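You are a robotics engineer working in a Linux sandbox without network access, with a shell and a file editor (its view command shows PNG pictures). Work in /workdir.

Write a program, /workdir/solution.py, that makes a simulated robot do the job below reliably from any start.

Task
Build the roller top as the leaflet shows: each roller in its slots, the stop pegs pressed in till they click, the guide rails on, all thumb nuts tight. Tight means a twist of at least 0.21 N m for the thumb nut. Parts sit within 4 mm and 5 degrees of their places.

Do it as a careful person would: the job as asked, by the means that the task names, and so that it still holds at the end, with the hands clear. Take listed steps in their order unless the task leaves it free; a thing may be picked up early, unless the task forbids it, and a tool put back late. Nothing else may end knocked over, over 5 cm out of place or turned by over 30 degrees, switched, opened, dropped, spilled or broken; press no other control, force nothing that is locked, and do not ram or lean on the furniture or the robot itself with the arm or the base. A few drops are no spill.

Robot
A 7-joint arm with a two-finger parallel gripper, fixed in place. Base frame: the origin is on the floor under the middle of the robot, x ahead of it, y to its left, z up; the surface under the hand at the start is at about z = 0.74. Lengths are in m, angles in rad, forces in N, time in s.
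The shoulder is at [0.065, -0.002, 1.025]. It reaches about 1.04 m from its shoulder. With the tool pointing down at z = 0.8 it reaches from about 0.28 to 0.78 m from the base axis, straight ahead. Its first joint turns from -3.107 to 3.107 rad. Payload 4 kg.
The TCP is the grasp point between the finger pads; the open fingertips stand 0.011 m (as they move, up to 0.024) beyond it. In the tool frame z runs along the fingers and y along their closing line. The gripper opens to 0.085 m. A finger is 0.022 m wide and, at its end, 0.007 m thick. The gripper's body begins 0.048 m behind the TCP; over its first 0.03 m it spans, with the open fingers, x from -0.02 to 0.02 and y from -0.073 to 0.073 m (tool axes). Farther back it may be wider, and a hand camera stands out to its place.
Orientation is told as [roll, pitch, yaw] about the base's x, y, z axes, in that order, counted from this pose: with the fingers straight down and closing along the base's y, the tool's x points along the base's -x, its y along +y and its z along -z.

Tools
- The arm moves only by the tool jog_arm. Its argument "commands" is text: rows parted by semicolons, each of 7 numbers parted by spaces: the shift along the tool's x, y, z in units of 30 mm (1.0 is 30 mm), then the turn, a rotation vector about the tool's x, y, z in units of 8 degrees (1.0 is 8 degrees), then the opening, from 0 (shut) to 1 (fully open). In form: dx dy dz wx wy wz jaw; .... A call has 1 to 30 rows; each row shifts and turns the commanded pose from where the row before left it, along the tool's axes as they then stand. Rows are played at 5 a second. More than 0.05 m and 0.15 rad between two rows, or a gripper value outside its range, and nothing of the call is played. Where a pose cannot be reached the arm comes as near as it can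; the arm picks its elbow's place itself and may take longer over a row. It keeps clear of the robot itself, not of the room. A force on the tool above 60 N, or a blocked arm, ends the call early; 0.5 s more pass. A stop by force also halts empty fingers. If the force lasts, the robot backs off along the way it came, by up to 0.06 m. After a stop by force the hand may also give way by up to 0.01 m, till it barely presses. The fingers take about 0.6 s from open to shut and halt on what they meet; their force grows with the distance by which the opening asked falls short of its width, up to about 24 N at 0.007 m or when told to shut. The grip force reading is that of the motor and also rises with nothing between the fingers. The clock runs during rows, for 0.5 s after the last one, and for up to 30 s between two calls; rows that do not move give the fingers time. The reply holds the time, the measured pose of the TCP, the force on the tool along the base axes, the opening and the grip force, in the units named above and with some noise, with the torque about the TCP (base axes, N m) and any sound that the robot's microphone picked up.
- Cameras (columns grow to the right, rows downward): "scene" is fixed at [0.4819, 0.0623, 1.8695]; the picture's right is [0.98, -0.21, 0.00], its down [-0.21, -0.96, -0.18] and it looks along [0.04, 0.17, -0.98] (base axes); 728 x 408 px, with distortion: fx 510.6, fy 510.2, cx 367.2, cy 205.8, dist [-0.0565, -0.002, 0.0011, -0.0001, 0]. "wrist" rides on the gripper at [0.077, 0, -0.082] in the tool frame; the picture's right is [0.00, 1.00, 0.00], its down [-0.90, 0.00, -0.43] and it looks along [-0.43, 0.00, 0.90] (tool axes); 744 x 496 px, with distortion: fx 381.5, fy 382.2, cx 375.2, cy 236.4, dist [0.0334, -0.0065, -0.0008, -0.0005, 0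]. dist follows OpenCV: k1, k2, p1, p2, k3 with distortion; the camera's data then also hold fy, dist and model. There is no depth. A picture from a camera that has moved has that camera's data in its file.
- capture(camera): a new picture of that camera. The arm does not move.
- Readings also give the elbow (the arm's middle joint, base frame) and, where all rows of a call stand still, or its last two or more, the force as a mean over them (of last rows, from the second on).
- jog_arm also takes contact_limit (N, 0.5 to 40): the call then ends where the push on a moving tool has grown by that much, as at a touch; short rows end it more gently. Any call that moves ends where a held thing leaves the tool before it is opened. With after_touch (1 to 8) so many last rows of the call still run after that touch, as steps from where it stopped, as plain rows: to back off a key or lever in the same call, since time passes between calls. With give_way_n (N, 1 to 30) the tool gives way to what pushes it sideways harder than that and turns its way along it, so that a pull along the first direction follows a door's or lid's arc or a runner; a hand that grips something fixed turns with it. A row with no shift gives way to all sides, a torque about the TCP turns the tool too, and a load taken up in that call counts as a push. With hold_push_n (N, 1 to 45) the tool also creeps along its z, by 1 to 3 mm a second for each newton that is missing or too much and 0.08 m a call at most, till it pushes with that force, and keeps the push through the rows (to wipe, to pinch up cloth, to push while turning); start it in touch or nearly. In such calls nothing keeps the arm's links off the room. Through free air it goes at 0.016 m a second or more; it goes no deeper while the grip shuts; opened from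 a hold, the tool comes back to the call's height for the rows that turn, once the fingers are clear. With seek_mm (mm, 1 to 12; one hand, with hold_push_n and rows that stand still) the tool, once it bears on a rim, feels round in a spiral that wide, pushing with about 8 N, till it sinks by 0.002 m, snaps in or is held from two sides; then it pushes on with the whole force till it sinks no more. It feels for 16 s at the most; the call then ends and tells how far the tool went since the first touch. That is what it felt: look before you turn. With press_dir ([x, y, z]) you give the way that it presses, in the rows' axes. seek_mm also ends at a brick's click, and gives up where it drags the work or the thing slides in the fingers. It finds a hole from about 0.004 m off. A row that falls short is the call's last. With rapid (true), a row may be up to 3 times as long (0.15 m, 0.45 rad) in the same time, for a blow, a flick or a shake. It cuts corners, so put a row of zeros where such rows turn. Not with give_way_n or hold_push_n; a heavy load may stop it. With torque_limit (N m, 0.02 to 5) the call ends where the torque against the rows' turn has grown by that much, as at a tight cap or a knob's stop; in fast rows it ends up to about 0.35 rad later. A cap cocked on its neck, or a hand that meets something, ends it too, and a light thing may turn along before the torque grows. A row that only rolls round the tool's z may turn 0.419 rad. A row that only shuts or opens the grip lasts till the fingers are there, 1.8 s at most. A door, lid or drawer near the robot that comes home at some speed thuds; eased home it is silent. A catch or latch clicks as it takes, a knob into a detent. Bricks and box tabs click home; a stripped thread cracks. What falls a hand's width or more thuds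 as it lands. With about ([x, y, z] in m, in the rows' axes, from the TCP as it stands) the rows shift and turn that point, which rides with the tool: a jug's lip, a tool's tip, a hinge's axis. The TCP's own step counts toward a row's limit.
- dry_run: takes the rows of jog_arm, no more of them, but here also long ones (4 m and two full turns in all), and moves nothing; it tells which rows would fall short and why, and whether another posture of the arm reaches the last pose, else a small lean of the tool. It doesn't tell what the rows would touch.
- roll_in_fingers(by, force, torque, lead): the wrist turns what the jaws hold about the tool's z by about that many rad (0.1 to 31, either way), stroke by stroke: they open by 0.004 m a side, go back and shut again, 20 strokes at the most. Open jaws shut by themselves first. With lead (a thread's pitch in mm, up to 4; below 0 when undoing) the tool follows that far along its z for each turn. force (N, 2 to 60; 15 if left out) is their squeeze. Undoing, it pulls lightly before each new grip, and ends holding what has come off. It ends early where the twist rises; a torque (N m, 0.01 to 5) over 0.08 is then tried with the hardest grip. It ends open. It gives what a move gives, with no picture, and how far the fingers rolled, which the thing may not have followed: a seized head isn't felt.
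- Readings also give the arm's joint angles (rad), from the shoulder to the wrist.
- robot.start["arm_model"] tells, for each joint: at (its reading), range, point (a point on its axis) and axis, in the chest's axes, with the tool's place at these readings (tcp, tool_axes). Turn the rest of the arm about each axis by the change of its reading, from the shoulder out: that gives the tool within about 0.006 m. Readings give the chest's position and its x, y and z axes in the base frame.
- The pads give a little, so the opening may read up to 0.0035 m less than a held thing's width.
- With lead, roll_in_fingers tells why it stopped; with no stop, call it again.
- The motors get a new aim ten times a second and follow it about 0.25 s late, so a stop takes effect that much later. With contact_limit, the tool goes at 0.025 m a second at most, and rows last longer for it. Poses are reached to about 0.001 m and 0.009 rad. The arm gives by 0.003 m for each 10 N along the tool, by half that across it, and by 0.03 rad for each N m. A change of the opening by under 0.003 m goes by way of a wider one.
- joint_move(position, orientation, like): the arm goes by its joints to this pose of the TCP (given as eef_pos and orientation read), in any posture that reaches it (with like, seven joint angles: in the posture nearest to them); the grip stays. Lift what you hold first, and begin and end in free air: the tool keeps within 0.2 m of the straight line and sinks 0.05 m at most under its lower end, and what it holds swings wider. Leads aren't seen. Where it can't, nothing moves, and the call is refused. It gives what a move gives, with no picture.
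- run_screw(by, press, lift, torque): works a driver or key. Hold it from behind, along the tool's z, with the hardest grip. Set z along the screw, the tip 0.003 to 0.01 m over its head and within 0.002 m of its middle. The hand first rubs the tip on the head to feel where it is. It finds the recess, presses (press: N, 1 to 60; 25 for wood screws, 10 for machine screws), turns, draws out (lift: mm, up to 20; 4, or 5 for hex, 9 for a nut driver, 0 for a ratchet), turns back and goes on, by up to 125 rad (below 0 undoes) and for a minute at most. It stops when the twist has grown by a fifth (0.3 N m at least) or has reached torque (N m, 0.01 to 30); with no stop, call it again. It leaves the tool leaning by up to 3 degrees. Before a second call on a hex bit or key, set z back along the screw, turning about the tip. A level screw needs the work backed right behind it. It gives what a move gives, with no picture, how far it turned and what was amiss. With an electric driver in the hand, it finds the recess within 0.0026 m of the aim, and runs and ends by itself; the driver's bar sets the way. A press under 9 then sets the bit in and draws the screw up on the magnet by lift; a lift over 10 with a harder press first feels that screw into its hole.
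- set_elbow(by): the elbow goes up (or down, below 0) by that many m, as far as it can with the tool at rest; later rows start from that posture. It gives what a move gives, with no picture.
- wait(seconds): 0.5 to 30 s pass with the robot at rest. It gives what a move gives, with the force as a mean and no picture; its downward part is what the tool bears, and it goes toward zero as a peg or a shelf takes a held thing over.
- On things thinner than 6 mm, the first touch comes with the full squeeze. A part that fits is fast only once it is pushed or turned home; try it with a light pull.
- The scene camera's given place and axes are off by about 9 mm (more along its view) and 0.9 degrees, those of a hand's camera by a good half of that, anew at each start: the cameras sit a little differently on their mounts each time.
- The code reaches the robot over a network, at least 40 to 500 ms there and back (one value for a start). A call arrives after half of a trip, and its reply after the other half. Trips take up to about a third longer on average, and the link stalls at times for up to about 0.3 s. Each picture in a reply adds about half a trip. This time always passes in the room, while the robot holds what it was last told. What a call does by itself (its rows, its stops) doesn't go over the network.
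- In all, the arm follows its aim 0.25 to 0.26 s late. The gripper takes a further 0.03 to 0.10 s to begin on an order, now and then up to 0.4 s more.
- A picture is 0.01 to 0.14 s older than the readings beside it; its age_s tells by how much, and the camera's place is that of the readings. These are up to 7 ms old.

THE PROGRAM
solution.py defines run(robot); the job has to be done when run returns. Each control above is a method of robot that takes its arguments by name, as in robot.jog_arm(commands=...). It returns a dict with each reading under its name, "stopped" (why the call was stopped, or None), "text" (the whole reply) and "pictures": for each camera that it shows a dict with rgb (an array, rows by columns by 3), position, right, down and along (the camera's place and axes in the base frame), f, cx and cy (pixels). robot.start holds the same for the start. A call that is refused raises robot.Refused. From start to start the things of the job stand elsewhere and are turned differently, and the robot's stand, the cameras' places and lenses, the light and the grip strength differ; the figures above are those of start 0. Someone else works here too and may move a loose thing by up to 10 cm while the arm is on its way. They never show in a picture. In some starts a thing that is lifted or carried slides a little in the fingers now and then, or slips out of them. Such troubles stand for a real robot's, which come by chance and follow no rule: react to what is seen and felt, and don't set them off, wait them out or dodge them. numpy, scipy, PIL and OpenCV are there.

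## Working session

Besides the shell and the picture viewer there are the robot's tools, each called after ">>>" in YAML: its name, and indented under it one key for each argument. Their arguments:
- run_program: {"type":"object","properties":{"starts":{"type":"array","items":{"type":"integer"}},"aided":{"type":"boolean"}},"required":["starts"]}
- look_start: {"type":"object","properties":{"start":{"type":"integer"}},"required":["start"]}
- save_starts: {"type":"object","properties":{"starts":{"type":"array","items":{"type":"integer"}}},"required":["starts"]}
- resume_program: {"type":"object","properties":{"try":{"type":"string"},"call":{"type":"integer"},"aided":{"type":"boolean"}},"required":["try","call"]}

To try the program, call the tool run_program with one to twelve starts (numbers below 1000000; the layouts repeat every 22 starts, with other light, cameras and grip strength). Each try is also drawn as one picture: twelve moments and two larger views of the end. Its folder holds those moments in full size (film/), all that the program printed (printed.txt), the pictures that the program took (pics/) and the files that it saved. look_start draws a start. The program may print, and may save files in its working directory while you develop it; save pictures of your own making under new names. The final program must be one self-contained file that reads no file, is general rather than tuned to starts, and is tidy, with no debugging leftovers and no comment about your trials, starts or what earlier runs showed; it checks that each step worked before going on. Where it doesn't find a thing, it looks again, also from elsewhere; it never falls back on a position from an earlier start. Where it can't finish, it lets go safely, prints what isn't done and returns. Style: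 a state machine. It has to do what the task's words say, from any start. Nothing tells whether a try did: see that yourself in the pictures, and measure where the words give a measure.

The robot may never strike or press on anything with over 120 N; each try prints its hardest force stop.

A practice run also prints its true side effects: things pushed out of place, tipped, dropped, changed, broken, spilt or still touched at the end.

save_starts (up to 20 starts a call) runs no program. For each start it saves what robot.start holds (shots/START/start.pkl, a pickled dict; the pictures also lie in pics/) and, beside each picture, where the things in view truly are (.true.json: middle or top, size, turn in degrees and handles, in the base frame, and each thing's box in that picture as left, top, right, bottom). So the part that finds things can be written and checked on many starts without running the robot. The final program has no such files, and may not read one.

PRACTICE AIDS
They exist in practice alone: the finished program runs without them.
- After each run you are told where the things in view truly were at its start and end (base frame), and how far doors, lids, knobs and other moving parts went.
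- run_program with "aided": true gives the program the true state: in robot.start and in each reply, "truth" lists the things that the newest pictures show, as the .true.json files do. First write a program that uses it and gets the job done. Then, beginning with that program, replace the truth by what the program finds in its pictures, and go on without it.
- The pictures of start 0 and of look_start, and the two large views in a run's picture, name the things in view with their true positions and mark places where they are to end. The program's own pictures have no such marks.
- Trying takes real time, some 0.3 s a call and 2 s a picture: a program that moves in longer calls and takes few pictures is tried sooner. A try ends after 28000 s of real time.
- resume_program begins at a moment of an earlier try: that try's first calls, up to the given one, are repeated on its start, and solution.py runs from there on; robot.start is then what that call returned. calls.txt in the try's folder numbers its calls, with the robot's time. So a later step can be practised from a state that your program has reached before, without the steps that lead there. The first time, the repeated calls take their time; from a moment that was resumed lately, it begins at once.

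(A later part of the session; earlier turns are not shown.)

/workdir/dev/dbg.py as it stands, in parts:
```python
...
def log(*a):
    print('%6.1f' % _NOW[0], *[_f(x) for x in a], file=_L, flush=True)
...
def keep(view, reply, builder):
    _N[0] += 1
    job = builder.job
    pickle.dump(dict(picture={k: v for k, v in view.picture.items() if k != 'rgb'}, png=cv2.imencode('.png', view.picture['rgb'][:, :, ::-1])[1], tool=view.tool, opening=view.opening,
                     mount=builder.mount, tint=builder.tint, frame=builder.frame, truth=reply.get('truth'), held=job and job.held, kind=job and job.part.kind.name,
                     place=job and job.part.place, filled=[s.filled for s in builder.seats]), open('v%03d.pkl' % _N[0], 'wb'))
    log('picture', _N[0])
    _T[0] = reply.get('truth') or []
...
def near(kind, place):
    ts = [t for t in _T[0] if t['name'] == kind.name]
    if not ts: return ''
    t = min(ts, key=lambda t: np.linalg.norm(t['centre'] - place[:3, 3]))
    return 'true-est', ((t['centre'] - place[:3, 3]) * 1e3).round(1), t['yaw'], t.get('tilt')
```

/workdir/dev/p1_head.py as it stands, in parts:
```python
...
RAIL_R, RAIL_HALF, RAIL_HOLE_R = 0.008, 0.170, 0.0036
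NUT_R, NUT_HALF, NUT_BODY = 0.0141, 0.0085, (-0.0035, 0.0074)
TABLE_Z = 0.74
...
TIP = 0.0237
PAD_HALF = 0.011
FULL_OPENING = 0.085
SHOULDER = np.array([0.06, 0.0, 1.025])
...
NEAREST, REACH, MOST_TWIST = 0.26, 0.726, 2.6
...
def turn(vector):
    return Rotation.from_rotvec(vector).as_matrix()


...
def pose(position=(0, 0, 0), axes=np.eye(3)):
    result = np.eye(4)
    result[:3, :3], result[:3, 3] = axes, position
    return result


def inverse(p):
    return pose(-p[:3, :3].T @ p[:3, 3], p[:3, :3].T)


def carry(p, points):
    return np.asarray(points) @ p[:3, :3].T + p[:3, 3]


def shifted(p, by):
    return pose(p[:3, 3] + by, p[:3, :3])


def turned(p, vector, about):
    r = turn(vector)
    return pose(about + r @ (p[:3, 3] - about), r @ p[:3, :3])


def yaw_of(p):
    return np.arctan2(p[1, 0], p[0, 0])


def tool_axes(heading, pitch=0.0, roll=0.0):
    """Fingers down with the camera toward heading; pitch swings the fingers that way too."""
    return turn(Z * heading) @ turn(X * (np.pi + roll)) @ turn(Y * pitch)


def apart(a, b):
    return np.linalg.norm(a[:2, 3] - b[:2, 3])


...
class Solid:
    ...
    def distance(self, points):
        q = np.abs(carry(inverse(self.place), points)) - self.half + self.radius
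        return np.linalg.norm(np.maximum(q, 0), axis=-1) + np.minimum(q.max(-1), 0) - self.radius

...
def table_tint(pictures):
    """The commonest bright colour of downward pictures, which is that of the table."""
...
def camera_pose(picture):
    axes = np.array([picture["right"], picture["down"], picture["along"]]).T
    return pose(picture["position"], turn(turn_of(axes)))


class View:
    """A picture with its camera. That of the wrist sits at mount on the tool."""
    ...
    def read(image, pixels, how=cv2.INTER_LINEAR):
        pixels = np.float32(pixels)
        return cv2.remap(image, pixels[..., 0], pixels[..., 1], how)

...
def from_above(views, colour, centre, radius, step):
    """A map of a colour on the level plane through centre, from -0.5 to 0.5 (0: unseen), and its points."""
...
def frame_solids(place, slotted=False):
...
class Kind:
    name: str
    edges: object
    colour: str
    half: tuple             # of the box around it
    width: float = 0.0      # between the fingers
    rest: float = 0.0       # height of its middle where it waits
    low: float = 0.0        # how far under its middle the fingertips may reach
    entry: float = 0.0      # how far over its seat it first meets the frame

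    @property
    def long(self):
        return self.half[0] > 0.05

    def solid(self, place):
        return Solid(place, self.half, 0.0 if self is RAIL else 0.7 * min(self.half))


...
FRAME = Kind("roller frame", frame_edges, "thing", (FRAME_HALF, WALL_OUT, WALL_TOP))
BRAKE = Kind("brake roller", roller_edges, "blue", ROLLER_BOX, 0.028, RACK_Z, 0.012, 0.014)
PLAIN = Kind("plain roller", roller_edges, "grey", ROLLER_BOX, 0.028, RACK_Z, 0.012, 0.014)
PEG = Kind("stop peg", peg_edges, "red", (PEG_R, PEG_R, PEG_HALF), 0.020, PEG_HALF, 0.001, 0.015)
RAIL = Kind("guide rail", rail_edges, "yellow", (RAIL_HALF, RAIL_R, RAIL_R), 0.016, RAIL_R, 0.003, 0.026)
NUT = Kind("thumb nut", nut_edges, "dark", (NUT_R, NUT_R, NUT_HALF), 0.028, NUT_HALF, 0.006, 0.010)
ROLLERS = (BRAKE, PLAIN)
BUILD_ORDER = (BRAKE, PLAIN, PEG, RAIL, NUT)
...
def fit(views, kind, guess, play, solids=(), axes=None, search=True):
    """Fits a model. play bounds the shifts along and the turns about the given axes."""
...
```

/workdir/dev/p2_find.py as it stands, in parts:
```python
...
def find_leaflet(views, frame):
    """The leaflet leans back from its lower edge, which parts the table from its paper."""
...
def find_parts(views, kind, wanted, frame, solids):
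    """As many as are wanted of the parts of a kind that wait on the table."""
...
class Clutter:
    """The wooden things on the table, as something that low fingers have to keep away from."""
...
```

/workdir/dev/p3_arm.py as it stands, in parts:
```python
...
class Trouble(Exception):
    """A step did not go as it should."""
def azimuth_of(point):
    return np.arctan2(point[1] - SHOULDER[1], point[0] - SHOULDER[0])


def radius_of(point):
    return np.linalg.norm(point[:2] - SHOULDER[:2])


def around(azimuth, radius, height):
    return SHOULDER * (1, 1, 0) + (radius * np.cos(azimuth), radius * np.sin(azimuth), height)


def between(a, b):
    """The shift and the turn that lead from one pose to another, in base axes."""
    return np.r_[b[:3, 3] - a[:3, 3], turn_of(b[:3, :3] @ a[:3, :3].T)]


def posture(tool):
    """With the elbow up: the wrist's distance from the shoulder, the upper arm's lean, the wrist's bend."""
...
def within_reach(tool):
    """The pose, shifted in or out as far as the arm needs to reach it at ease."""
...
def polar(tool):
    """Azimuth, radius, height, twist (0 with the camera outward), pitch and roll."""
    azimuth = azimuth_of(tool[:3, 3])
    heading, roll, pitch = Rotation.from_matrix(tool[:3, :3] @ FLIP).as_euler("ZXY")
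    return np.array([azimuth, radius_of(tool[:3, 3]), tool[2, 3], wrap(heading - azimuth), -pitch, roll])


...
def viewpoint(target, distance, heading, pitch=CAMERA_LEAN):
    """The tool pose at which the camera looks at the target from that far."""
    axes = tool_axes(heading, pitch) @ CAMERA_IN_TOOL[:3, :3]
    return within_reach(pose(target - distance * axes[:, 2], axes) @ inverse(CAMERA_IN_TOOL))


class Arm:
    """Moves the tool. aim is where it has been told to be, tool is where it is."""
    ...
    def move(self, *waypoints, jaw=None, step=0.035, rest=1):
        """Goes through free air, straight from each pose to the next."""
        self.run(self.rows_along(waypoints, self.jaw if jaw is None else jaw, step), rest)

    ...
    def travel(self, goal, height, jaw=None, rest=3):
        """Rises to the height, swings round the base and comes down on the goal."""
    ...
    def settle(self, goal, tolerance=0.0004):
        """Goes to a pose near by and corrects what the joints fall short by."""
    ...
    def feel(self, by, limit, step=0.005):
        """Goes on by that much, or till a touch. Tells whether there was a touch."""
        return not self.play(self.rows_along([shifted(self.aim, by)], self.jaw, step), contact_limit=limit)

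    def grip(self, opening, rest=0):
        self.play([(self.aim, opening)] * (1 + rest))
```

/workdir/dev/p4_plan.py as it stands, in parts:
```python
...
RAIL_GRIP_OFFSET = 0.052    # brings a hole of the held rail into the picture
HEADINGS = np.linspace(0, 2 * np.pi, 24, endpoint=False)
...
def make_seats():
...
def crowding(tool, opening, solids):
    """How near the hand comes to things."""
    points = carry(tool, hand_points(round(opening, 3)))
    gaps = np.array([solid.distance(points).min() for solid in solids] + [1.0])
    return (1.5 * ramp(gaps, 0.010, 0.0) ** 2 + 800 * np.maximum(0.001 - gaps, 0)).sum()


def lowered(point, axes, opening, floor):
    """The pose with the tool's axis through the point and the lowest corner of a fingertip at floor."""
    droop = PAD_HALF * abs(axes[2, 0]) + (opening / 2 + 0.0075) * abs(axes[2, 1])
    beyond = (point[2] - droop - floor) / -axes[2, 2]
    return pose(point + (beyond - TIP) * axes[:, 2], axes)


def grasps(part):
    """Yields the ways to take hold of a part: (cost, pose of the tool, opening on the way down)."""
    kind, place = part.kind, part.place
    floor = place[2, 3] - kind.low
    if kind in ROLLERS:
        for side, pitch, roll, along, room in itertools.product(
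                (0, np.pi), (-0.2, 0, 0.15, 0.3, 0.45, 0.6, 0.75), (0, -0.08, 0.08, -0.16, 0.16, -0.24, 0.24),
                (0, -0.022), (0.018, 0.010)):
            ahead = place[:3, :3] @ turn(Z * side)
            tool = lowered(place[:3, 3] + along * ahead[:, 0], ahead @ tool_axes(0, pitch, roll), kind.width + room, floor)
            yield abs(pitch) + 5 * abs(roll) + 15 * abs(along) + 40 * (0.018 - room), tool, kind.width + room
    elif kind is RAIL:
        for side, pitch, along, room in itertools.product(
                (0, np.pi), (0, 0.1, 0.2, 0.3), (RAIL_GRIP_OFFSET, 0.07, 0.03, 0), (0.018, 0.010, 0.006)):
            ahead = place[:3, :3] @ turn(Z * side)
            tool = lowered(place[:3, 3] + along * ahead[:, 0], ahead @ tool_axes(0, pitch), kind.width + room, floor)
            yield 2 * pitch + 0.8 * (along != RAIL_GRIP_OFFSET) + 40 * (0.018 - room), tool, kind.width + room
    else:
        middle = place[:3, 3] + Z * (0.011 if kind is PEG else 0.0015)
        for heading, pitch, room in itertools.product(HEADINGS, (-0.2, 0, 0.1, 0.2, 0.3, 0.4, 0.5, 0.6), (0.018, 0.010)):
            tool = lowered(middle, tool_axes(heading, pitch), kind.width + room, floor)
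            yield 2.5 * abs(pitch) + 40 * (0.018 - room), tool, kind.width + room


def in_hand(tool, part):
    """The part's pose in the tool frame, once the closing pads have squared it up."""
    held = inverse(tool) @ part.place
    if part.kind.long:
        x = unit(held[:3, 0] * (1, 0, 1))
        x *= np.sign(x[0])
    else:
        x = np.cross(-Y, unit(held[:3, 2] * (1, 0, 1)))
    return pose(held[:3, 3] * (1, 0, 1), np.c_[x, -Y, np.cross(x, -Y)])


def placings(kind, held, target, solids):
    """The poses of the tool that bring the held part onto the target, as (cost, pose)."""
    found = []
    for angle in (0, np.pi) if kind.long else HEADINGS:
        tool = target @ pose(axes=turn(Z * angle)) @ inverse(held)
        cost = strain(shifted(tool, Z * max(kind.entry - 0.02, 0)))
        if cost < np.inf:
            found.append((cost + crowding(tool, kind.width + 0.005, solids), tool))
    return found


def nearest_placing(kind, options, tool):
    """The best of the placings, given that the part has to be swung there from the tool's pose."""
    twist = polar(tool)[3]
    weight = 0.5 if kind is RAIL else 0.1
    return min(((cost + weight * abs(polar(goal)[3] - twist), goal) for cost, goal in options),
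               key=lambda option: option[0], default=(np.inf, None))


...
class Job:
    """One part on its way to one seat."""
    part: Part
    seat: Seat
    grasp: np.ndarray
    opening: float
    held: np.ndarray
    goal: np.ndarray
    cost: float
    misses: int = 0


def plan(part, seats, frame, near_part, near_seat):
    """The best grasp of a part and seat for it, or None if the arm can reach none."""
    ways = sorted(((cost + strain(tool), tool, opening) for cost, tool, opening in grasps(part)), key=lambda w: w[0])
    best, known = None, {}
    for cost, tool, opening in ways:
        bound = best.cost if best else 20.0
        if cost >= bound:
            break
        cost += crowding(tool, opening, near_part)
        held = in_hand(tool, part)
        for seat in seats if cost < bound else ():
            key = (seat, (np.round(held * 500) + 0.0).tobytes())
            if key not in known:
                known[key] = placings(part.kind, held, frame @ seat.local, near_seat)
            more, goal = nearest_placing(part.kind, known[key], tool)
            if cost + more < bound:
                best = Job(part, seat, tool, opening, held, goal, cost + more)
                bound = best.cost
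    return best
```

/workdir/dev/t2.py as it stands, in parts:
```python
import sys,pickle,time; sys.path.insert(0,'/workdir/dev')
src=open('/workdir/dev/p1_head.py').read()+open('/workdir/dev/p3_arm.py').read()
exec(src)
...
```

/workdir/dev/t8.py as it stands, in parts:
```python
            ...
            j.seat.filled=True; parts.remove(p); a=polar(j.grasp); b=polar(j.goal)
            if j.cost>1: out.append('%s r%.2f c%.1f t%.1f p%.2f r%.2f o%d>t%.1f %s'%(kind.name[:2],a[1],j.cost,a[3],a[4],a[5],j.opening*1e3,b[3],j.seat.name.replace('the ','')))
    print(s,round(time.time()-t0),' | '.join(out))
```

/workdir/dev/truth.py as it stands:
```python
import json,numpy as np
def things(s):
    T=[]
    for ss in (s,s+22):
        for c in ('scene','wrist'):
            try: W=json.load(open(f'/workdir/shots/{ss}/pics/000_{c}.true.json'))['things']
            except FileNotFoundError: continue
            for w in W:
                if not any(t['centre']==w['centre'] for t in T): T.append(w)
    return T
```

```bash
cd /workdir && python3 - <<'EOF'
import re
p='dev/p4_plan.py'; s=open(p).read()
s=s.replace('''def lowered(point, axes, opening, floor):
    """The pose with the tool's axis through the point and the lowest corner of a fingertip at floor."""
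    droop = PAD_HALF * abs(axes[2, 0]) + (opening / 2 + 0.0075) * abs(axes[2, 1])
    beyond = (point[2] - droop - floor) / -axes[2, 2]
    return pose(point + (beyond - TIP) * axes[:, 2], axes)
''','''def droop(axes, opening):
    """How far the lowest corner of a fingertip hangs under the middle between the tips."""
    return PAD_HALF * abs(axes[2, 0]) + (opening / 2 + 0.0075) * abs(axes[2, 1])


def lowered(point, axes, floor):
    """The pose with the tool's axis through the point and the middle between the fingertips at floor."""
    return pose(point + ((floor - point[2]) / axes[2, 2] - TIP) * axes[:, 2], axes)
''')
a=s.index('def grasps(part):'); b=s.index('def in_hand')
s=s[:a]+'''def grasps(part):
    """Yields the ways to take hold of a part: (cost, pose of the tool, opening on the way down)."""
    kind, place = part.kind, part.place
    middle, sides, rolls, offsets, rooms = place[:3, 3], (0, np.pi), [0], {0: 0}, (0.018, 0.010)
    if kind in ROLLERS:
        pitches, rolls = (-0.2, 0, 0.15, 0.3, 0.45, 0.6, 0.75), (0, -0.08, 0.08, -0.16, 0.16)
        offsets = {0: 0, -0.022: 0.4}
    elif kind is RAIL:
        pitches, rooms = (0, 0.1, 0.2, 0.3), (0.018, 0.010, 0.006)
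        offsets = {RAIL_GRIP_OFFSET: 0, 0.07: 0.8, 0.03: 0.8, 0: 1.0}
    else:
        pitches, sides = (-0.2, 0, 0.1, 0.2, 0.3, 0.4, 0.5, 0.6), HEADINGS
        middle = middle + Z * (0.011 if kind is PEG else 0.0015)
    for side, pitch, roll, along, room in itertools.product(sides, pitches, rolls, offsets, rooms):
        heading, opening = yaw_of(place) + side, kind.width + room
        axes = tool_axes(heading, pitch, roll)
        floor = place[2, 3] - kind.low + droop(axes, opening)
        cost = (1.5 if kind in ROLLERS else 3) * abs(pitch) + 14 * abs(roll) + offsets[along] + 40 * (0.018 - room)
        yield cost, lowered(middle + along * turn(Z * heading) @ X, axes, floor), opening


'''+s[b:]
s=s.replace('''crowding(tool, kind.width + 0.005, solids), tool))''','''0.3 * crowding(tool, kind.width + 0.003, solids), tool))''')
s=s.replace('''            more, goal = nearest_placing(part.kind, known[key], tool)
''','''            more, goal = nearest_placing(part.kind, known[key], tool)
            more += REACH + 0.2 - radius_of(carry(frame, seat.local[:3, 3]))
''')
s=s.replace('''"""The best grasp of a part and seat for it, or None if the arm can reach none."""''','''"""The best grasp of a part and seat for it, far seats first, or None if the arm can reach none."""''')
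open(p,'w').write(s)
EOF
sed -i 's/if j.cost>1:/if j.cost>1.3:/' dev/t8.py
(python3 dev/t8.py 0 1 2 3 4 5 6 7 8 9 10 > /tmp/a.txt &  python3 dev/t8.py 11 12 13 14 15 16 17 18 19 20 21 > /tmp/b.txt; wait; cat /tmp/a.txt /tmp/b.txt)
```

```text
0 10 br r0.81 c2.5 t0.9 p0.60 r-0.00 o46>t0.4 slot 4 | br r0.59 c1.7 t-0.1 p0.00 r0.00 o46>t0.5 slot 7 | pl r0.85 c5.0 t1.0 p0.75 r-0.16 o46>t0.3 slot 2 | th r0.43 c1.4 t1.3 p0.30 r-0.00 o46>t0.5 front left stud
1 12 br r0.65 c1.7 t-0.3 p-0.00 r-0.00 o46>t0.3 slot 7
2 11 br r0.56 c1.7 t-0.1 p-0.00 r0.00 o46>t0.5 slot 7 | pl r0.77 c1.4 t0.8 p0.30 r0.00 o46>t0.5 slot 6 | pl r0.70 c1.3 t0.6 p0.00 r0.00 o38>t0.2 slot 2 | gu r0.43 c1.5 t1.9 p-0.00 r-0.00 o22>t1.8 left wall
3 10 br r0.62 c1.7 t0.1 p0.00 r-0.00 o46>t0.4 slot 7 | pl r0.77 c1.9 t0.7 p0.30 r0.00 o46>t0.0 slot 2
4 11 br r0.61 c1.7 t-0.5 p-0.00 r-0.00 o46>t0.2 slot 7
5 14 br r0.52 c1.7 t0.1 p-0.00 r-0.00 o46>t0.4 slot 7 | gu r0.39 c5.2 t-1.0 p-0.00 r0.00 o26>t-1.3 left wall
6 11 br r0.61 c1.6 t0.1 p-0.00 r0.00 o46>t0.5 slot 7 | pl r0.76 c1.8 t0.9 p0.30 r0.00 o46>t0.5 slot 6
7 14 br r0.52 c1.8 t-0.6 p0.00 r-0.00 o46>t0.4 slot 7 | pl r0.60 c1.4 t-0.8 p0.00 r-0.00 o46>t0.0 slot 3 | pl r0.56 c1.4 t-0.7 p0.00 r-0.00 o46>t0.2 slot 5 | gu r0.33 c1.4 t-1.2 p-0.00 r-0.00 o34>t-1.3 right wall
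8 11 br r0.78 c3.1 t1.1 p0.60 r-0.00 o46>t0.3 slot 4 | br r0.64 c1.7 t-0.3 p0.00 r0.00 o46>t0.5 slot 7 | pl NONE
9 11 br r0.66 c1.7 t-0.4 p0.00 r-0.00 o46>t0.3 slot 7 | pl r0.71 c1.4 t-0.5 p0.00 r-0.00 o46>t0.1 slot 3
10 10 br r0.70 c1.7 t-0.2 p-0.00 r-0.00 o46>t0.4 slot 7 | pl r0.72 c1.3 t-0.3 p-0.00 r-0.00 o46>t0.1 slot 3
11 15 br r0.76 c1.6 t1.0 p0.30 r0.00 o46>t0.2 slot 4 | br r0.52 c1.7 t-0.1 p0.00 r0.00 o46>t0.4 slot 7 | pl r0.80 c3.7 t1.1 p0.60 r-0.08 o46>t0.0 slot 2
12 10 br r0.68 c1.7 t0.7 p-0.00 r-0.00 o46>t0.4 slot 7
13 8 br r0.63 c1.6 t-0.3 p0.00 r-0.00 o46>t0.3 slot 7 | gu r0.49 c2.7 t-1.3 p0.30 r-0.00 o34>t-1.4 left wall | th r0.84 c1.7 t0.1 p0.40 r0.00 o46>t0.0 front left stud
14 11 br r0.53 c1.8 t-0.5 p-0.00 r-0.00 o46>t0.4 slot 7 | pl r0.57 c1.3 t0.8 p-0.00 r-0.00 o46>t0.3 slot 5 | pl r0.56 c1.3 t-0.6 p-0.00 r-0.00 o46>t0.1 slot 3 | gu r0.33 c1.4 t-1.0 p-0.00 r-0.00 o34>t-1.2 right wall
15 11 br r0.66 c1.7 t-0.2 p0.00 r0.00 o46>t0.5 slot 7
16 11 br r0.54 c1.7 t-0.4 p0.00 r-0.00 o46>t0.4 slot 7 | st r0.87 c2.0 t0.0 p0.50 r0.00 o38>t-0.6 left hole
17 12 br r0.60 c1.7 t-0.6 p0.00 r-0.00 o46>t0.5 slot 7 | pl r0.81 c2.9 t1.0 p0.75 r0.00 o46>t0.1 slot 2
18 13 br r0.60 c1.7 t-0.3 p-0.00 r-0.00 o46>t0.5 slot 7 | pl r0.78 c1.3 t0.7 p0.30 r-0.00 o46>t0.1 slot 2
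19 13 br r0.57 c1.7 t-0.3 p0.00 r0.00 o46>t-0.2 slot 7 | gu r0.30 c1.4 t-1.5 p-0.00 r-0.00 o34>t-1.5 left wall
20 13 br r0.65 c1.7 t-0.2 p-0.00 r-0.00 o46>t0.3 slot 7 | st r0.83 c1.6 t0.0 p0.40 r-0.00 o38>t-0.5 left hole
21 9 br r0.65 c1.6 t-0.0 p-0.00 r-0.00 o46>t0.4 slot 7 | pl r0.81 c2.0 t0.7 p0.45 r-0.00 o46>t0.4 slot 6
```

```bash
cd /workdir && python3 - <<'EOF'
p='dev/p4_plan.py'; s=open(p).read()
s=s.replace('''        pitches, rolls = (-0.2, 0, 0.15, 0.3, 0.45, 0.6, 0.75), (0, -0.08, 0.08, -0.16, 0.16)
        offsets = {0: 0, -0.022: 0.4}''','''        pitches, rolls = (-0.2, 0, 0.15, 0.3, 0.45, 0.6, 0.75), np.linspace(-0.24, 0.24, 7)
        offsets = {0: 0, -0.018: 0.4, -0.034: 1.2}''')
open(p,'w').write(s)
EOF
sed -i "s/j.opening\*1e3,b\[3\]/j.opening*1e3,b[3]/; s/j.seat.name.replace('the ','')))/j.seat.name.replace('the ','')+' h'+str((j.held[:3,3]*1e3).round())))/" dev/t8.py
(python3 dev/t8.py 0 11 > /tmp/a.txt &  python3 dev/t8.py 8 17 > /tmp/b.txt; wait; cat /tmp/a.txt /tmp/b.txt); python3 -c "
import sys; sys.path.insert(0,'dev')
from truth import things
for s in (0,8):
  print([(t['name'][:2],t['centre'][:2],t['yaw']) for t in things(s) if 'roller' in t['name']])"
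```

```text
0 7 br r0.81 c2.5 t0.9 p0.60 r-0.00 o46>t0.4 slot 4 h[-0. -0. 17.] | br r0.59 c1.7 t-0.1 p0.00 r0.00 o46>t0.5 slot 7 h[ 0. -0. 12.] | pl r0.85 c5.0 t1.0 p0.75 r-0.16 o46>t0.3 slot 2 h[ 0.  0. 24.] | th r0.43 c1.4 t1.3 p0.30 r-0.00 o46>t0.5 front left stud h[-0.  0. 21.]
11 9 br r0.76 c1.6 t1.0 p0.30 r0.00 o46>t0.2 slot 4 h[ 0.  0. 15.] | br r0.52 c1.7 t-0.1 p0.00 r0.00 o46>t0.4 slot 7 h[ 0.  0. 12.] | pl r0.80 c3.7 t1.1 p0.60 r-0.08 o46>t0.0 slot 2 h[ 0.  0. 20.]
8 8 br r0.78 c3.1 t1.1 p0.60 r-0.00 o46>t0.3 slot 4 h[15.  0. 27.] | br r0.64 c1.7 t-0.3 p0.00 r0.00 o46>t0.5 slot 7 h[ 0.  0. 12.] | pl r0.83 c5.9 t1.2 p0.60 r-0.24 o46>t0.1 slot 2 h[ 0.  0. 25.]
17 8 br r0.60 c1.7 t-0.6 p0.00 r-0.00 o46>t0.5 slot 7 h[ 0.  0. 12.] | pl r0.81 c2.9 t1.0 p0.75 r0.00 o46>t0.1 slot 2 h[ 0. -0. 18.]
[('ro', [0.637, 0.32], -38.0), ('pl', [0.317, 0.574], -45.0), ('pl', [0.402, 0.489], -45.0), ('pl', [0.814, 0.149], -29.0), ('br', [0.444, 0.446], -45.0), ('pl', [0.919, 0.091], -29.0), ('pl', [0.36, 0.531], -45.0), ('br', [0.867, 0.12], -29.0)]
[('ro', [0.543, 0.362], -36.0), ('pl', [0.233, 0.69], -45.0), ('pl', [0.318, 0.606], -45.0), ('pl', [0.771, 0.197], -13.0), ('br', [0.361, 0.563], -45.0), ('pl', [0.888, 0.17], -13.0), ('pl', [0.276, 0.648], -45.0), ('br', [0.83, 0.184], -13.0)]
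```

```bash
cd /workdir && cat > dev/p5_job.py <<'EOF'


# ------------------------------------------------------------------------- the state machine

CARRY_Z = TABLE_Z + 0.078       # nothing that is carried hangs lower
CLEAR_Z = TABLE_Z + 0.20
MOST_TROUBLES, MOST_MISSES = 30, 9
PEG_PUSH = 30
TIGHT, TIGHTEN_TO = 0.21, 0.30
STROKE = 2.0
STUD_TURNS = 36                 # rad from a nut's first thread to the rail

# Overviews: azimuth from the frame, radius looked at, pitch of the tool, opening.
OVERVIEWS = ((0.7, 0.57, 0.38, 0.085), (0, 0.57, 0.38, 0.085), (-0.7, 0.57, 0.38, 0.085))
FURTHER_OVERVIEWS = ((-1.1, 0.42, 0.1, 0), (-0.3, 0.38, 0.05, 0), (0.3, 0.38, 0.05, 0), (1.1, 0.42, 0.1, 0),
                     (1.0, 0.72, 0.65, 0), (0.35, 0.72, 0.65, 0), (-0.35, 0.72, 0.65, 0), (-1.0, 0.72, 0.65, 0))
# Close views for the calibration: x on the frame, heading from its azimuth, pitch of the tool.
CLOSE_VIEWS = ((0.1, -1.2, 0.2), (-0.1, 0, 0), (0.1, 1.2, 0.2), (-0.1, 1.2, 0.5))
# Where to aim after a miss, in units of 1.2 mm along and across the seat.
RETRIES = ((0, 0), (0, 0), (1, 0), (-1, 0), (0, 1), (0, -1), (1.3, 1.3), (-1.3, -1.3), (1.3, -1.3), (-1.3, 1.3))


class State(enum.Enum):
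    FIND_FRAME = enum.auto()
    CALIBRATE = enum.auto()
    SURVEY = enum.auto()
    CHOOSE = enum.auto()
    PICK = enum.auto()
    ALIGN = enum.auto()
    PLACE = enum.auto()
    PRESS = enum.auto()
    SCREW = enum.auto()
    TIGHTEN = enum.auto()
    INSPECT = enum.auto()
    RECOVER = enum.auto()
    FINISH = enum.auto()


def work_azimuth(picture):
    """The direction in which the scene camera sees the yellow rails."""
    view = View(picture, table_tint([picture]))
    yellow, grid = from_above([view], "yellow", around(0, 0, TABLE_Z + RAIL_R), 0.8, 0.004)
    points = grid[(yellow > 0) & (np.linalg.norm(grid[..., :2] - SHOULDER[:2], axis=-1) < 0.8)]
    return azimuth_of(np.median(points, axis=0)) if len(points) > 40 else None


class Builder:
    """Each state is a method that does one step, checks it and returns the next state."""

    def __init__(self, robot):
        self.robot, self.arm = robot, Arm(robot)
        self.pictures = [robot.start["pictures"]["wrist"]]
        self.mount = inverse(self.arm.tool) @ camera_pose(self.pictures[0])
        self.tint = table_tint(self.pictures)
        self.calibrated, self.troubles = False, 0
        self.frame = self.clutter = self.job = None
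        self.seats, self.parts = make_seats(), []

    def run(self):
        state = State.FIND_FRAME
        while state is not State.FINISH:
            log('==', state.name, self.job and (self.job.part.kind.name, self.job.seat.name))  #D
            try:
                state = getattr(self, state.name.lower())()
            except (Trouble, self.robot.Refused) as trouble:
                print(f"{state.name}: {trouble}")
                log('TROUBLE', trouble)  #D
                self.troubles += 1
                state = State.RECOVER if self.troubles <= MOST_TROUBLES else State.FINISH
        self.finish()

    # What is known

    def target(self, seat):
        return self.frame @ seat.local

    def built(self, but=None):
        return frame_solids(self.frame) + [s.kind.solid(self.target(s)) for s in self.seats if s.filled and s is not but]

    def open_seats(self):
        """The seats of the leaflet's next step that still want their part."""
        waiting = [seat for seat in self.seats if not seat.fast]
        kind = min((seat.kind for seat in waiting), key=BUILD_ORDER.index, default=None)
        return [seat for seat in waiting if seat.kind is kind]

    def holding(self):
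        return self.job is not None and self.arm.jaw == 0 and abs(self.arm.opening - self.job.part.kind.width) < 0.005

    def carry_height(self):
        return CARRY_Z + self.job.part.kind.half[2] + self.job.goal[2, 3] - self.target(self.job.seat)[2, 3]

    # Looking

    def look(self):
        reply = self.robot.capture(camera="wrist")
        view = View(reply["pictures"]["wrist"], self.tint, self.arm.tool, self.mount, self.arm.opening,
                    4 if self.calibrated else 20)
        keep(view, reply, self)  #D
        return view

    def overview(self, azimuth, radius, pitch, opening):
        self.arm.travel(viewpoint(around(azimuth, radius, TABLE_Z), 0.48, azimuth, pitch), CLEAR_Z, opening)
        view = self.look()
        self.pictures.append(view.picture)
        view.tint = self.tint = table_tint(self.pictures[-4:]) if len(self.pictures) <= 5 else self.tint
        return view

    def follow_frame(self, views, solids=()):
        """Measures the frame anew near where it was. Tells whether it is still there."""
        for play, search in (((0.002, 0.002, 0.001, 0, 0, 0.006), False), ((0.015, 0.015, 0.001, 0, 0, 0.06), True)):
            result = fit(views, FRAME, self.frame, play, self.built()[8:] + list(solids), search=search)
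            log('frame', result.support, result.found, between(self.frame, result.place) * 1e3)  #D
            if result.support > 0.6 and result.found >= 30:
                self.frame = result.place
                return True
        return False

    def follow_part(self, part, view):
        """Measures a waiting part anew near where it was. Tells whether it is still there."""
        play = (0.012, 0.008, 0.004, 0, 0, 0.06) if part.kind.long else (0.008, 0.008, 0.001, 0, 0, 0)
        result = fit([view], part.kind, part.place, play)
        log('part', result.support, result.found, between(part.place, result.place) * 1e3, near(part.kind, result.place))  #D
        if result.support < 0.55 or result.found < 20:
            return False
        self.job.grasp = result.place @ inverse(part.place) @ self.job.grasp
        part.place = result.place
        return True

    def follow_held(self, view):
        """Measures how the part sits in the hand, in case it has slid."""
        job, kind, axes = self.job, self.job.part.kind, view.tool[:3, :3]
        narrow = (0.003, 0.001, 0.001, 0.01, 0.02, 0.015)
        wide = (0.015, 0.002, 0.010, 0.02, 0.2, 0.03)
        kept, slid = (fit([view], kind, view.tool @ job.held, play, axes=axes, search=play is wide)
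                      for play in (narrow, wide))
        best = slid if slid.found > 1.1 * kept.found + 4 else kept
        for f in (kept, slid):  #D
            log('held', f is best, f.support, f.found, between(job.held, inverse(view.tool) @ f.place) * 1e3, near(kind, f.place))  #D
        if best.found < 15:
            raise Trouble(f"the {kind.name} is not seen in the hand")
        job.held = inverse(view.tool) @ best.place

    # The states

    def find_frame(self):
        if self.frame is not None:
            guess = azimuth_of(self.frame[:3, 3])
        else:
            guess = work_azimuth(self.robot.start["pictures"]["scene"]) or azimuth_of(self.arm.tool[:3, 3])
        for offset in (0, 0.35, -0.35, -0.8, 0.8, 1.3, -1.3):
            view = self.overview(guess + offset, 0.57, 0.38, self.arm.jaw if self.holding() else FULL_OPENING)
            frame = find_frame([view], around(guess + offset, 0.57, TABLE_Z), 0.45, ())
            if frame is not None:
                self.frame = frame
                if self.holding():
                    return State.ALIGN
                return State.SURVEY if self.calibrated else State.CALIBRATE
        raise Trouble("the roller frame is not to be seen")

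    def calibrate(self):
        views, places = [], []
        azimuth = azimuth_of(self.frame[:3, 3])
        for x, heading, pitch in CLOSE_VIEWS:
            goal = viewpoint(carry(self.frame, (x, 0, 0.02)), 0.19, azimuth + heading, pitch)
            self.arm.travel(goal, TABLE_Z + 0.13, FULL_OPENING)
            views.append(self.look())
            result = fit(views[-1:], FRAME, self.frame, (0.014, 0.014, 0.01, 0.015, 0.015, 0.03))
            log('cal', result.support, result.found)  #D
            if result.support < 0.55:
                raise Trouble("the roller frame is not where it was")
            places.append(result.place)
        mount, frame = calibrate(views, places, self.mount)
        check = fit(views, FRAME, frame, np.zeros(6), search=False)
        log('calibrated', check.support, between(self.mount, mount) * 1e3, frame[:3, 3], yaw_of(frame))  #D
        if check.support < 0.6:
            raise Trouble("the pictures of the roller frame do not agree")
        self.mount, self.calibrated = mount, True
        self.frame = pose((*frame[:2, 3], TABLE_Z), turn(Z * yaw_of(frame)))
        return State.SURVEY

    def survey(self):
        azimuth = azimuth_of(self.frame[:3, 3])
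        order = OVERVIEWS if azimuth_of(self.arm.tool[:3, 3]) > azimuth else OVERVIEWS[::-1]
        views = [self.overview(azimuth + offset, *rest) for offset, *rest in order]
        if not self.follow_frame(views):
            return State.FIND_FRAME
        self.arm.keep_off = find_leaflet(views, self.frame)
        wanted = {kind: sum(seat.kind is kind and not seat.filled for seat in self.seats) for kind in BUILD_ORDER}
        found = {kind: [] for kind in BUILD_ORDER}
        for offset, *rest in FURTHER_OVERVIEWS + ((None,),):
            for kind in BUILD_ORDER:
                if len(found[kind]) < wanted[kind]:
                    found[kind] = find_parts(views, kind, wanted[kind], self.frame, self.built())
            log('found', [len(found[kind]) for kind in BUILD_ORDER], list(wanted.values()), len(self.arm.keep_off))  #D
            if offset is None or all(len(found[kind]) == wanted[kind] for kind in BUILD_ORDER):
                break
            views.append(self.overview(azimuth + offset, *rest))
        self.parts, self.clutter = sum(found.values(), []), Clutter(views, self.frame[:3, 3])
        return State.CHOOSE

    def choose(self):
        seats = self.open_seats()
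        if not seats:
            return State.FINISH
        kind, fixed = seats[0].kind, self.built() + self.arm.keep_off
        parts = sorted((part for part in self.parts if part.kind is kind), key=lambda p: -radius_of(p.place[:3, 3]))
        jobs = []
        for part in parts:
            others = [solid for solid in fixed + [other.solid for other in self.parts if other is not part]
                      if solid.distance(part.place[:3, 3]) < 0.2]
            jobs.append(plan(part, seats, self.frame, others + [self.clutter] * (kind not in ROLLERS), fixed))
            if jobs[-1] and (kind is not RAIL and jobs[-1].cost < 7):
                break
        self.job = min(filter(None, jobs), key=lambda job: job.cost, default=None)
        if self.job is None:
            raise Trouble(f"no {kind.name} is found within reach")
        log('job', kind.name, self.job.seat.name, self.job.cost, polar(self.job.grasp), self.job.opening, polar(self.job.goal))  #D
        return State.PICK

    def pick(self):
        arm, job, kind = self.arm, self.job, self.job.part.kind
        arm.travel(job.grasp @ pose(-0.08 * Z), CARRY_Z + 0.035, job.opening)
        if not self.follow_part(job.part, self.look()):
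            raise Trouble(f"the {kind.name} is not where it was")
        arm.move(job.grasp @ pose(-0.032 * Z), step=0.02, rest=2)
        if not self.follow_part(job.part, self.look()):
            raise Trouble(f"the {kind.name} is not where it was")
        arm.settle(job.grasp @ pose(-0.032 * Z), 0.0007)
        if arm.feel(job.grasp[:3, 3] - arm.tool[:3, 3], 6) and (inverse(job.grasp) @ arm.tool)[2, 3] < -0.002:
            raise Trouble(f"the fingers met something on their way to the {kind.name}")
        job.held = in_hand(arm.tool, job.part)
        arm.grip(0)
        if not self.holding():
            raise Trouble(f"the fingers did not close on the {kind.name}")
        self.parts.remove(job.part)
        arm.move(shifted(arm.aim, 0.035 * Z), step=0.012, rest=0)
        return State.ALIGN

    def align(self):
        arm, job, kind = self.arm, self.job, self.job.part.kind
        job.aim_at(self.target(job.seat))
        inward = 0 if kind.long else 0.5 * (self.frame[:3, 3] - self.target(job.seat)[:3, 3]) * (1, 1, 0)
        height = self.carry_height()
        arm.travel(within_reach(shifted(job.goal, inward + Z * (height - job.goal[2, 3]))), height)
        view = self.look()
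        self.follow_held(view)
        if not self.follow_frame([view], [kind.solid(view.tool @ job.held)]):
            return State.FIND_FRAME
        job.aim_at(self.target(job.seat))
        return State.PLACE

    def gap(self):
        return (self.arm.tool @ self.job.held)[2, 3] - self.target(self.job.seat)[2, 3]

    def place(self):
        arm, job, kind = self.arm, self.job, self.job.part.kind
        goal = shifted(job.goal, self.target(job.seat)[:3, :2] @ RETRIES[job.misses] * 0.0012)
        arm.move(within_reach(shifted(goal, Z * (self.carry_height() - goal[2, 3]))),
                 shifted(goal, Z * (kind.entry + 0.015)), step=0.025, rest=0)
        arm.settle(shifted(goal, Z * (kind.entry + 0.004)))
        touched = arm.feel(-Z * (kind.entry + 0.012), 4, 0.003)
        log('gap', touched, self.gap() * 1e3)  #D
        if not touched or self.gap() > kind.home:
            job.misses += 1
            raise Trouble(f"the {kind.name} did not go into {job.seat.name}")
        if kind is PEG:
            return State.PRESS
        self.let_go()
        job.seat.filled = True
        return State.SCREW if kind is NUT else self.seat_done()

    def let_go(self):
        kind = self.job.part.kind
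        self.arm.grip(kind.width + (0.005 if kind in ROLLERS else 0.014))
        if kind is not NUT:
            self.arm.move(self.arm.aim @ pose(-0.035 * Z), step=0.012, rest=0)

    def seat_done(self):
        kind = self.job.seat.kind
        self.job.seat.filled = self.job.seat.fast = True
        self.job = None
        return State.CHOOSE if any(seat.kind is kind for seat in self.open_seats()) else State.INSPECT

    def press(self):
        arm = self.arm
        arm.heard = ""
        arm.feel(-Z * (self.gap() + 0.014), PEG_PUSH, 0.001)
        log('pressed', arm.heard, self.gap() * 1e3)  #D
        arm.move(arm.tool)
        if "snap" not in arm.heard:
            self.job.misses += 1
            raise Trouble("the stop peg did not click")
        self.let_go()
        return self.seat_done()

    def over_nut(self, twist):
        """The hand round the nut, as upright as the arm can reach, and rolled about its own axis."""
        stud = self.target(self.job.seat)[:3, 3]
        for lean in np.arange(0, 0.26, 0.02):
            floor = stud[2] - NUT_HALF + 0.002 + 0.029 * np.sin(lean)
            tool = lowered(stud + 0.004 * Z, tool_axes(azimuth_of(stud), lean), floor)
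            if posture(tool)[0] < REACH:
                break
        return tool @ pose(axes=turn(Z * -twist))

    def screw(self):
        arm = self.arm
        arm.settle(self.over_nut(polar(arm.tool)[3]), 0.0007)
        twist, done = polar(arm.tool)[3], 0
        while done < STUD_TURNS + 12:
            arm.roll(twist - STROKE, NUT.width + 0.010, 0.41)
            arm.settle(self.over_nut(STROKE), 0.001)
            arm.grip(NUT.width - 0.004)
            if abs(arm.opening - NUT.width) > 0.004:
                raise Trouble("the thumb nut is not on its stud")
            free = arm.roll(2 * STROKE, arm.jaw, 0.41 if done < STUD_TURNS - 8 else 0.2, torque_limit=0.12)
            twist = polar(arm.tool)[3]
            done += STROKE - twist
            log('stroke', done, free)  #D
            arm.grip(NUT.width + 0.010)
            if not free and done > STUD_TURNS - 8:
                return State.TIGHTEN
        raise Trouble("the thumb nut does not come tight")

    def tighten(self):
        arm, stud = self.arm, self.target(self.job.seat)[:3, 3]
        for _ in range(5):
            arm.roll(polar(arm.tool)[3] - 0.5, NUT.width + 0.010, 0.41)
            arm.settle(self.over_nut(0.5), 0.0005)
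            arm.grip(0)
            for _ in range(20):
                arm.play([(turned(arm.aim, -0.05 * Z, stud), 0)])
                twist = arm.twist_about(stud, 2)
                log('twist', twist)  #D
                if twist > TIGHTEN_TO and arm.twist_about(stud, 6) > TIGHTEN_TO - 0.03:
                    arm.grip(NUT.width + 0.010)
                    arm.move(arm.aim @ pose(-0.035 * Z), step=0.012, rest=0)
                    return self.seat_done()
            arm.grip(NUT.width + 0.010)
        raise Trouble("the thumb nut does not come tight")

    def inspect(self):
        azimuth, views = azimuth_of(self.frame[:3, 3]), []
        for x in sorted((-0.09, 0.09), key=lambda x: apart(self.frame @ pose(x * X), self.arm.tool)):
            self.arm.travel(viewpoint(carry(self.frame, (x, 0, 0.03)), 0.25, azimuth, 0.3), CARRY_Z + 0.05, FULL_OPENING)
            views.append(self.look())
        if not self.follow_frame(views):
            return State.FIND_FRAME
        for seat in self.seats:
            if seat.filled:
                result = fit(views, seat.kind, self.target(seat), (0.004, 0.003, 0.004, 0, 0.03, 0.03 * seat.kind.long),
                             self.built(but=seat))
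                log('seat', seat.name, result.support, result.found, between(self.target(seat), result.place) * 1e3)  #D
        return State.CHOOSE

    def recover(self):
        arm = self.arm
        arm.aim = arm.tool
        if self.holding() and self.job.misses < MOST_MISSES:
            arm.move(shifted(arm.aim, Z * np.clip(self.carry_height() - arm.aim[2, 3], 0, 0.035)), step=0.012)
            return State.ALIGN
        if self.holding() or self.troubles > 4:
            return State.FINISH
        arm.move(arm.aim @ pose(-0.04 * Z), step=0.012)
        self.job = None
        return State.SURVEY if self.calibrated else State.FIND_FRAME

    def finish(self):
        arm = self.arm
        arm.move(within_reach(shifted(arm.aim, Z * max(CLEAR_Z - arm.aim[2, 3], 0))))
        undone = [f"the {seat.kind.name} for {seat.name}" for seat in self.seats if not seat.fast]
        print("Not done: " + ", ".join(undone) if undone else "The roller top is built.")


def run(robot):
    Builder(robot).run()
EOF
python3 - <<'EOF'
p='/workdir/dev/p3_arm.py'; s=open(p).read()
s+='''
    def roll(self, by, jaw, step, **limits):
        """Turns the tool about its own axis. Tells whether it went all the way."""
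        count, start = int(abs(by) / step) + 1, self.aim
        rows = [(start @ pose(axes=turn(Z * by * (k + 1) / count)), jaw) for k in range(count)]
        return self.play(rows, **limits)

    def twist_about(self, point, readings):
        """The mean torque with which the hand turns a thing clockwise about the upright through the point."""
        twists = []
        for _ in range(readings):
            twists.append(self.reply["wrist_torque"][2] + np.cross(self.tool[:3, 3] - point, self.force)[2])
            self.grip(self.jaw)
        return np.mean(twists)
'''
open(p,'w').write(s)
p='/workdir/dev/p4_plan.py'; s=open(p).read()
s=s.replace('''    misses: int = 0
''','''    misses: int = 0

    def aim_at(self, target):
        """Sets the goal so that the part, as it is held, comes onto the target."""
        angle = yaw_of(inverse(target) @ self.goal @ self.held)
        if self.part.kind.long:
            angle = np.pi * round(angle / np.pi)
        self.goal = target @ pose(axes=turn(Z * angle)) @ inverse(self.held)
''')
open(p,'w').write(s)
p='/workdir/dev/p1_head.py'; s=open(p).read()
s=s.replace('''first meets the frame
''','''first meets the frame
    home: float = 0.0       # how far over its seat it may come to rest when it is set down
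''')
s=s.replace('RACK_Z, 0.012, 0.014)','RACK_Z, 0.012, 0.014, 0.003)').replace('PEG_HALF, 0.001, 0.015)','PEG_HALF, 0.001, 0.015, 0.0135)').replace('RAIL_R, 0.003, 0.026)','RAIL_R, 0.003, 0.026, 0.004)').replace('NUT_HALF, 0.006, 0.010)','NUT_HALF, 0.006, 0.010, 0.0078)')
open(p,'w').write(s)
EOF
cat > dev/build.py <<'EOF'
import sys,re
src=''.join(open(f'/workdir/dev/{f}.py').read() for f in ('p1_head','p2_find','p3_arm','p4_plan','p5_job'))
if len(sys.argv)>1 and sys.argv[1]=='final':
    src=''.join(l for l in src.splitlines(True) if not l.rstrip().endswith('#D'))
else:
    src+=open('/workdir/dev/dbg.py').read()
    for f in sys.argv[1:]: src+='\n'+open(f).read()
compile(src,'solution.py','exec')
open('/workdir/solution.py','w').write(src)
print(len(src.splitlines()),'lines')
EOF
python3 dev/build.py; python3 -m pyflakes solution.py 2>&1 | head
```

```text
1429 lines
python3.13: No module named pyflakes
```

>>> run_program:
  starts: [7,45]
  aided: true

```text
start 7: the program ran to its end; ended at 709 s after 410 calls; force stops 0; side effects: rt nut0 is still touched; picture: runs/012_start7/film.png
truly, at the start (base frame, m): roller frame middle [0.481, 0.283, 0.77], turned -47.0 degrees; plain roller middle [0.194, 0.627, 0.76], turned -60.0 degrees; plain roller middle [0.254, 0.523, 0.76], turned -60.0 degrees; plain roller middle [0.67, 0.152, 0.76], turned -46.0 degrees; brake roller middle [0.284, 0.471, 0.76], turned -60.0 degrees; plain roller middle [0.754, 0.066, 0.76], turned -46.0 degrees; plain roller middle [0.224, 0.575, 0.76], turned -60.0 degrees; brake roller middle [0.712, 0.109, 0.76], turned -46.0 degrees; guide rail middle [0.332, 0.166, 0.748], turned 132.0 degrees; guide rail middle [0.37, 0.19, 0.748], turned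 -45.0 degrees; thumb nut middle [0.074, 0.486, 0.748], turned -78.0 degrees; thumb nut middle [0.193, 0.373, 0.748], turned 87.0 degrees; thumb nut middle [0.112, 0.431, 0.748], turned 47.0 degrees; thumb nut middle [0.197, 0.225, 0.748], turned -26.0 degrees; stop peg middle [0.698, -0.101, 0.765], turned -20.0 degrees; stop peg middle [0.62, 0.043, 0.765], turned 45.0 degrees
truly, at the end (base frame, m): roller frame middle [0.481, 0.283, 0.77], turned -47.0 degrees; plain roller middle [0.377, 0.392, 0.764], turned -47.0 degrees; plain roller middle [0.498, 0.264, 0.764], turned -47.0 degrees; plain roller middle [0.528, 0.232, 0.764], turned -47.0 degrees; brake roller middle [0.558, 0.2, 0.764], turned -47.0 degrees; plain roller middle [0.407, 0.36, 0.764], turned -47.0 degrees; plain roller middle [0.438, 0.328, 0.764], turned -47.0 degrees; brake roller middle [0.467, 0.296, 0.764], turned -47.0 degrees; guide rail middle [0.427, 0.234, 0.782], turned 133.0 degrees; guide rail middle [0.533, 0.333, 0.782], turned -47.0 degrees; thumb nut middle [0.551, 0.263, 0.922], turned -140.0 degrees; thumb nut middle [0.193, 0.373, 0.748], turned 87.0 degrees; thumb nut middle [0.112, 0.431, 0.748], turned 47.0 degrees; thumb nut middle [0.197, 0.225, 0.748], turned -26.0 degrees; stop peg middle [0.609, 0.187, 0.777], turned 8.0 degrees; stop peg middle [0.568, 0.149, 0.777], turned 58.0 degrees
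PICK: the plain roller is not where it was
PICK: the plain roller is not where it was
PLACE: the guide rail did not go into the left wall
ALIGN: the thumb nut is not seen in the hand
ALIGN: the thumb nut is not seen in the hand
ALIGN: the thumb nut is not seen in the hand
ALIGN: the thumb nut is not seen in the hand
ALIGN: the thumb nut is not seen in the hand
ALIGN: the thumb nut is not seen in the hand
ALIGN: the thumb nut is not seen in the hand
ALIGN: the thumb nut is not seen in the hand
ALIGN: the thumb nut is not seen in the hand
ALIGN: the thumb nut is not seen in the hand
ALIGN: the thumb nut is not seen in the hand
ALIGN: the thumb nut is not seen in the hand
ALIGN: the thumb nut is not seen in the hand
ALIGN: the thumb nut is not seen in the hand
ALIGN: the thumb nut is not seen in the hand
ALIGN: the thumb nut is not seen in the hand
ALIGN: the thumb nut is not seen in the hand
ALIGN: the thumb nut is not seen in the hand
ALIGN: the thumb nut is not seen in the hand
ALIGN: the thumb nut is not seen in the hand
ALIGN: the thumb nut is not seen in the hand
ALIGN: the thumb nut is not seen in the hand
ALIGN: the thumb nut is not seen in the hand
ALIGN: the thumb nut is not seen in the hand
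ALIGN: the thumb nut is not seen in the hand
ALIGN: the thumb nut is not seen in the hand
ALIGN: the thumb nut is not seen in the hand
ALIGN: the thumb nut is not seen in the hand
Not done: the thumb nut for the front left stud, the thumb nut for the rear left stud, the thumb nut for the front right stud, the thumb nut for the rear right stud

start 45: the program ran to its end; ended at 581 s after 333 calls; force stops 0; side effects: rt rail1 is still touched; picture: runs/012_start45/film.png
truly, at the start (base frame, m): roller frame middle [0.461, -0.448, 0.77], turned -132.0 degrees; plain roller middle [0.77, -0.147, 0.76], turned -133.0 degrees; plain roller middle [0.688, -0.234, 0.76], turned -133.0 degrees; plain roller middle [0.244, -0.595, 0.76], turned -124.0 degrees; brake roller middle [0.647, -0.278, 0.76], turned -133.0 degrees; plain roller middle [0.177, -0.694, 0.76], turned -124.0 degrees; plain roller middle [0.729, -0.191, 0.76], turned -133.0 degrees; brake roller middle [0.21, -0.645, 0.76], turned -124.0 degrees; guide rail middle [0.324, -0.296, 0.748], turned -135.0 degrees; guide rail middle [0.356, -0.345, 0.748], turned -134.0 degrees; thumb nut middle [0.499, -0.176, 0.748], turned 100.0 degrees; thumb nut middle [0.626, -0.07, 0.748], turned -105.0 degrees; thumb nut middle [0.504, -0.053, 0.748], turned -28.0 degrees; thumb nut middle [0.583, -0.17, 0.748], turned 73.0 degrees; stop peg middle [0.147, -0.434, 0.765], turned 43.0 degrees; stop peg middle [0.307, -0.748, 0.765], turned -31.0 degrees
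truly, at the end (base frame, m): roller frame middle [0.461, -0.448, 0.77], turned -132.0 degrees; plain roller middle [0.562, -0.336, 0.764], turned -132.0 degrees; plain roller middle [0.503, -0.402, 0.764], turned -133.0 degrees; plain roller middle [0.443, -0.466, 0.764], turned -132.0 degrees; brake roller middle [0.383, -0.532, 0.764], turned -132.0 degrees; plain roller middle [0.413, -0.499, 0.764], turned -132.0 degrees; plain roller middle [0.532, -0.368, 0.764], turned -132.0 degrees; brake roller middle [0.473, -0.433, 0.764], turned -132.0 degrees; guide rail middle [0.324, -0.296, 0.748], turned -135.0 degrees; guide rail middle [0.513, -0.497, 0.919], turned -132.0 degrees; thumb nut middle [0.499, -0.176, 0.748], turned 100.0 degrees; thumb nut middle [0.626, -0.07, 0.748], turned -105.0 degrees; thumb nut middle [0.504, -0.053, 0.748], turned -28.0 degrees; thumb nut middle [0.583, -0.17, 0.748], turned 73.0 degrees; stop peg middle [0.334, -0.546, 0.777], turned 61.0 degrees; stop peg middle [0.375, -0.583, 0.777], turned -13.0 degrees
PLACE: the guide rail did not go into the left wall
PLACE: the guide rail did not go into the left wall
PLACE: the guide rail did not go into the left wall
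PLACE: the guide rail did not go into the left wall
PLACE: the guide rail did not go into the left wall
PLACE: the guide rail did not go into the left wall
PLACE: the guide rail did not go into the left wall
PLACE: the guide rail did not go into the left wall
PLACE: the guide rail did not go into the left wall
Not done: the guide rail for the left wall, the thumb nut for the front left stud, the thumb nut for the rear left stud, the guide rail for the right wall, the thumb nut for the front right stud, the thumb nut for the rear right stud
```

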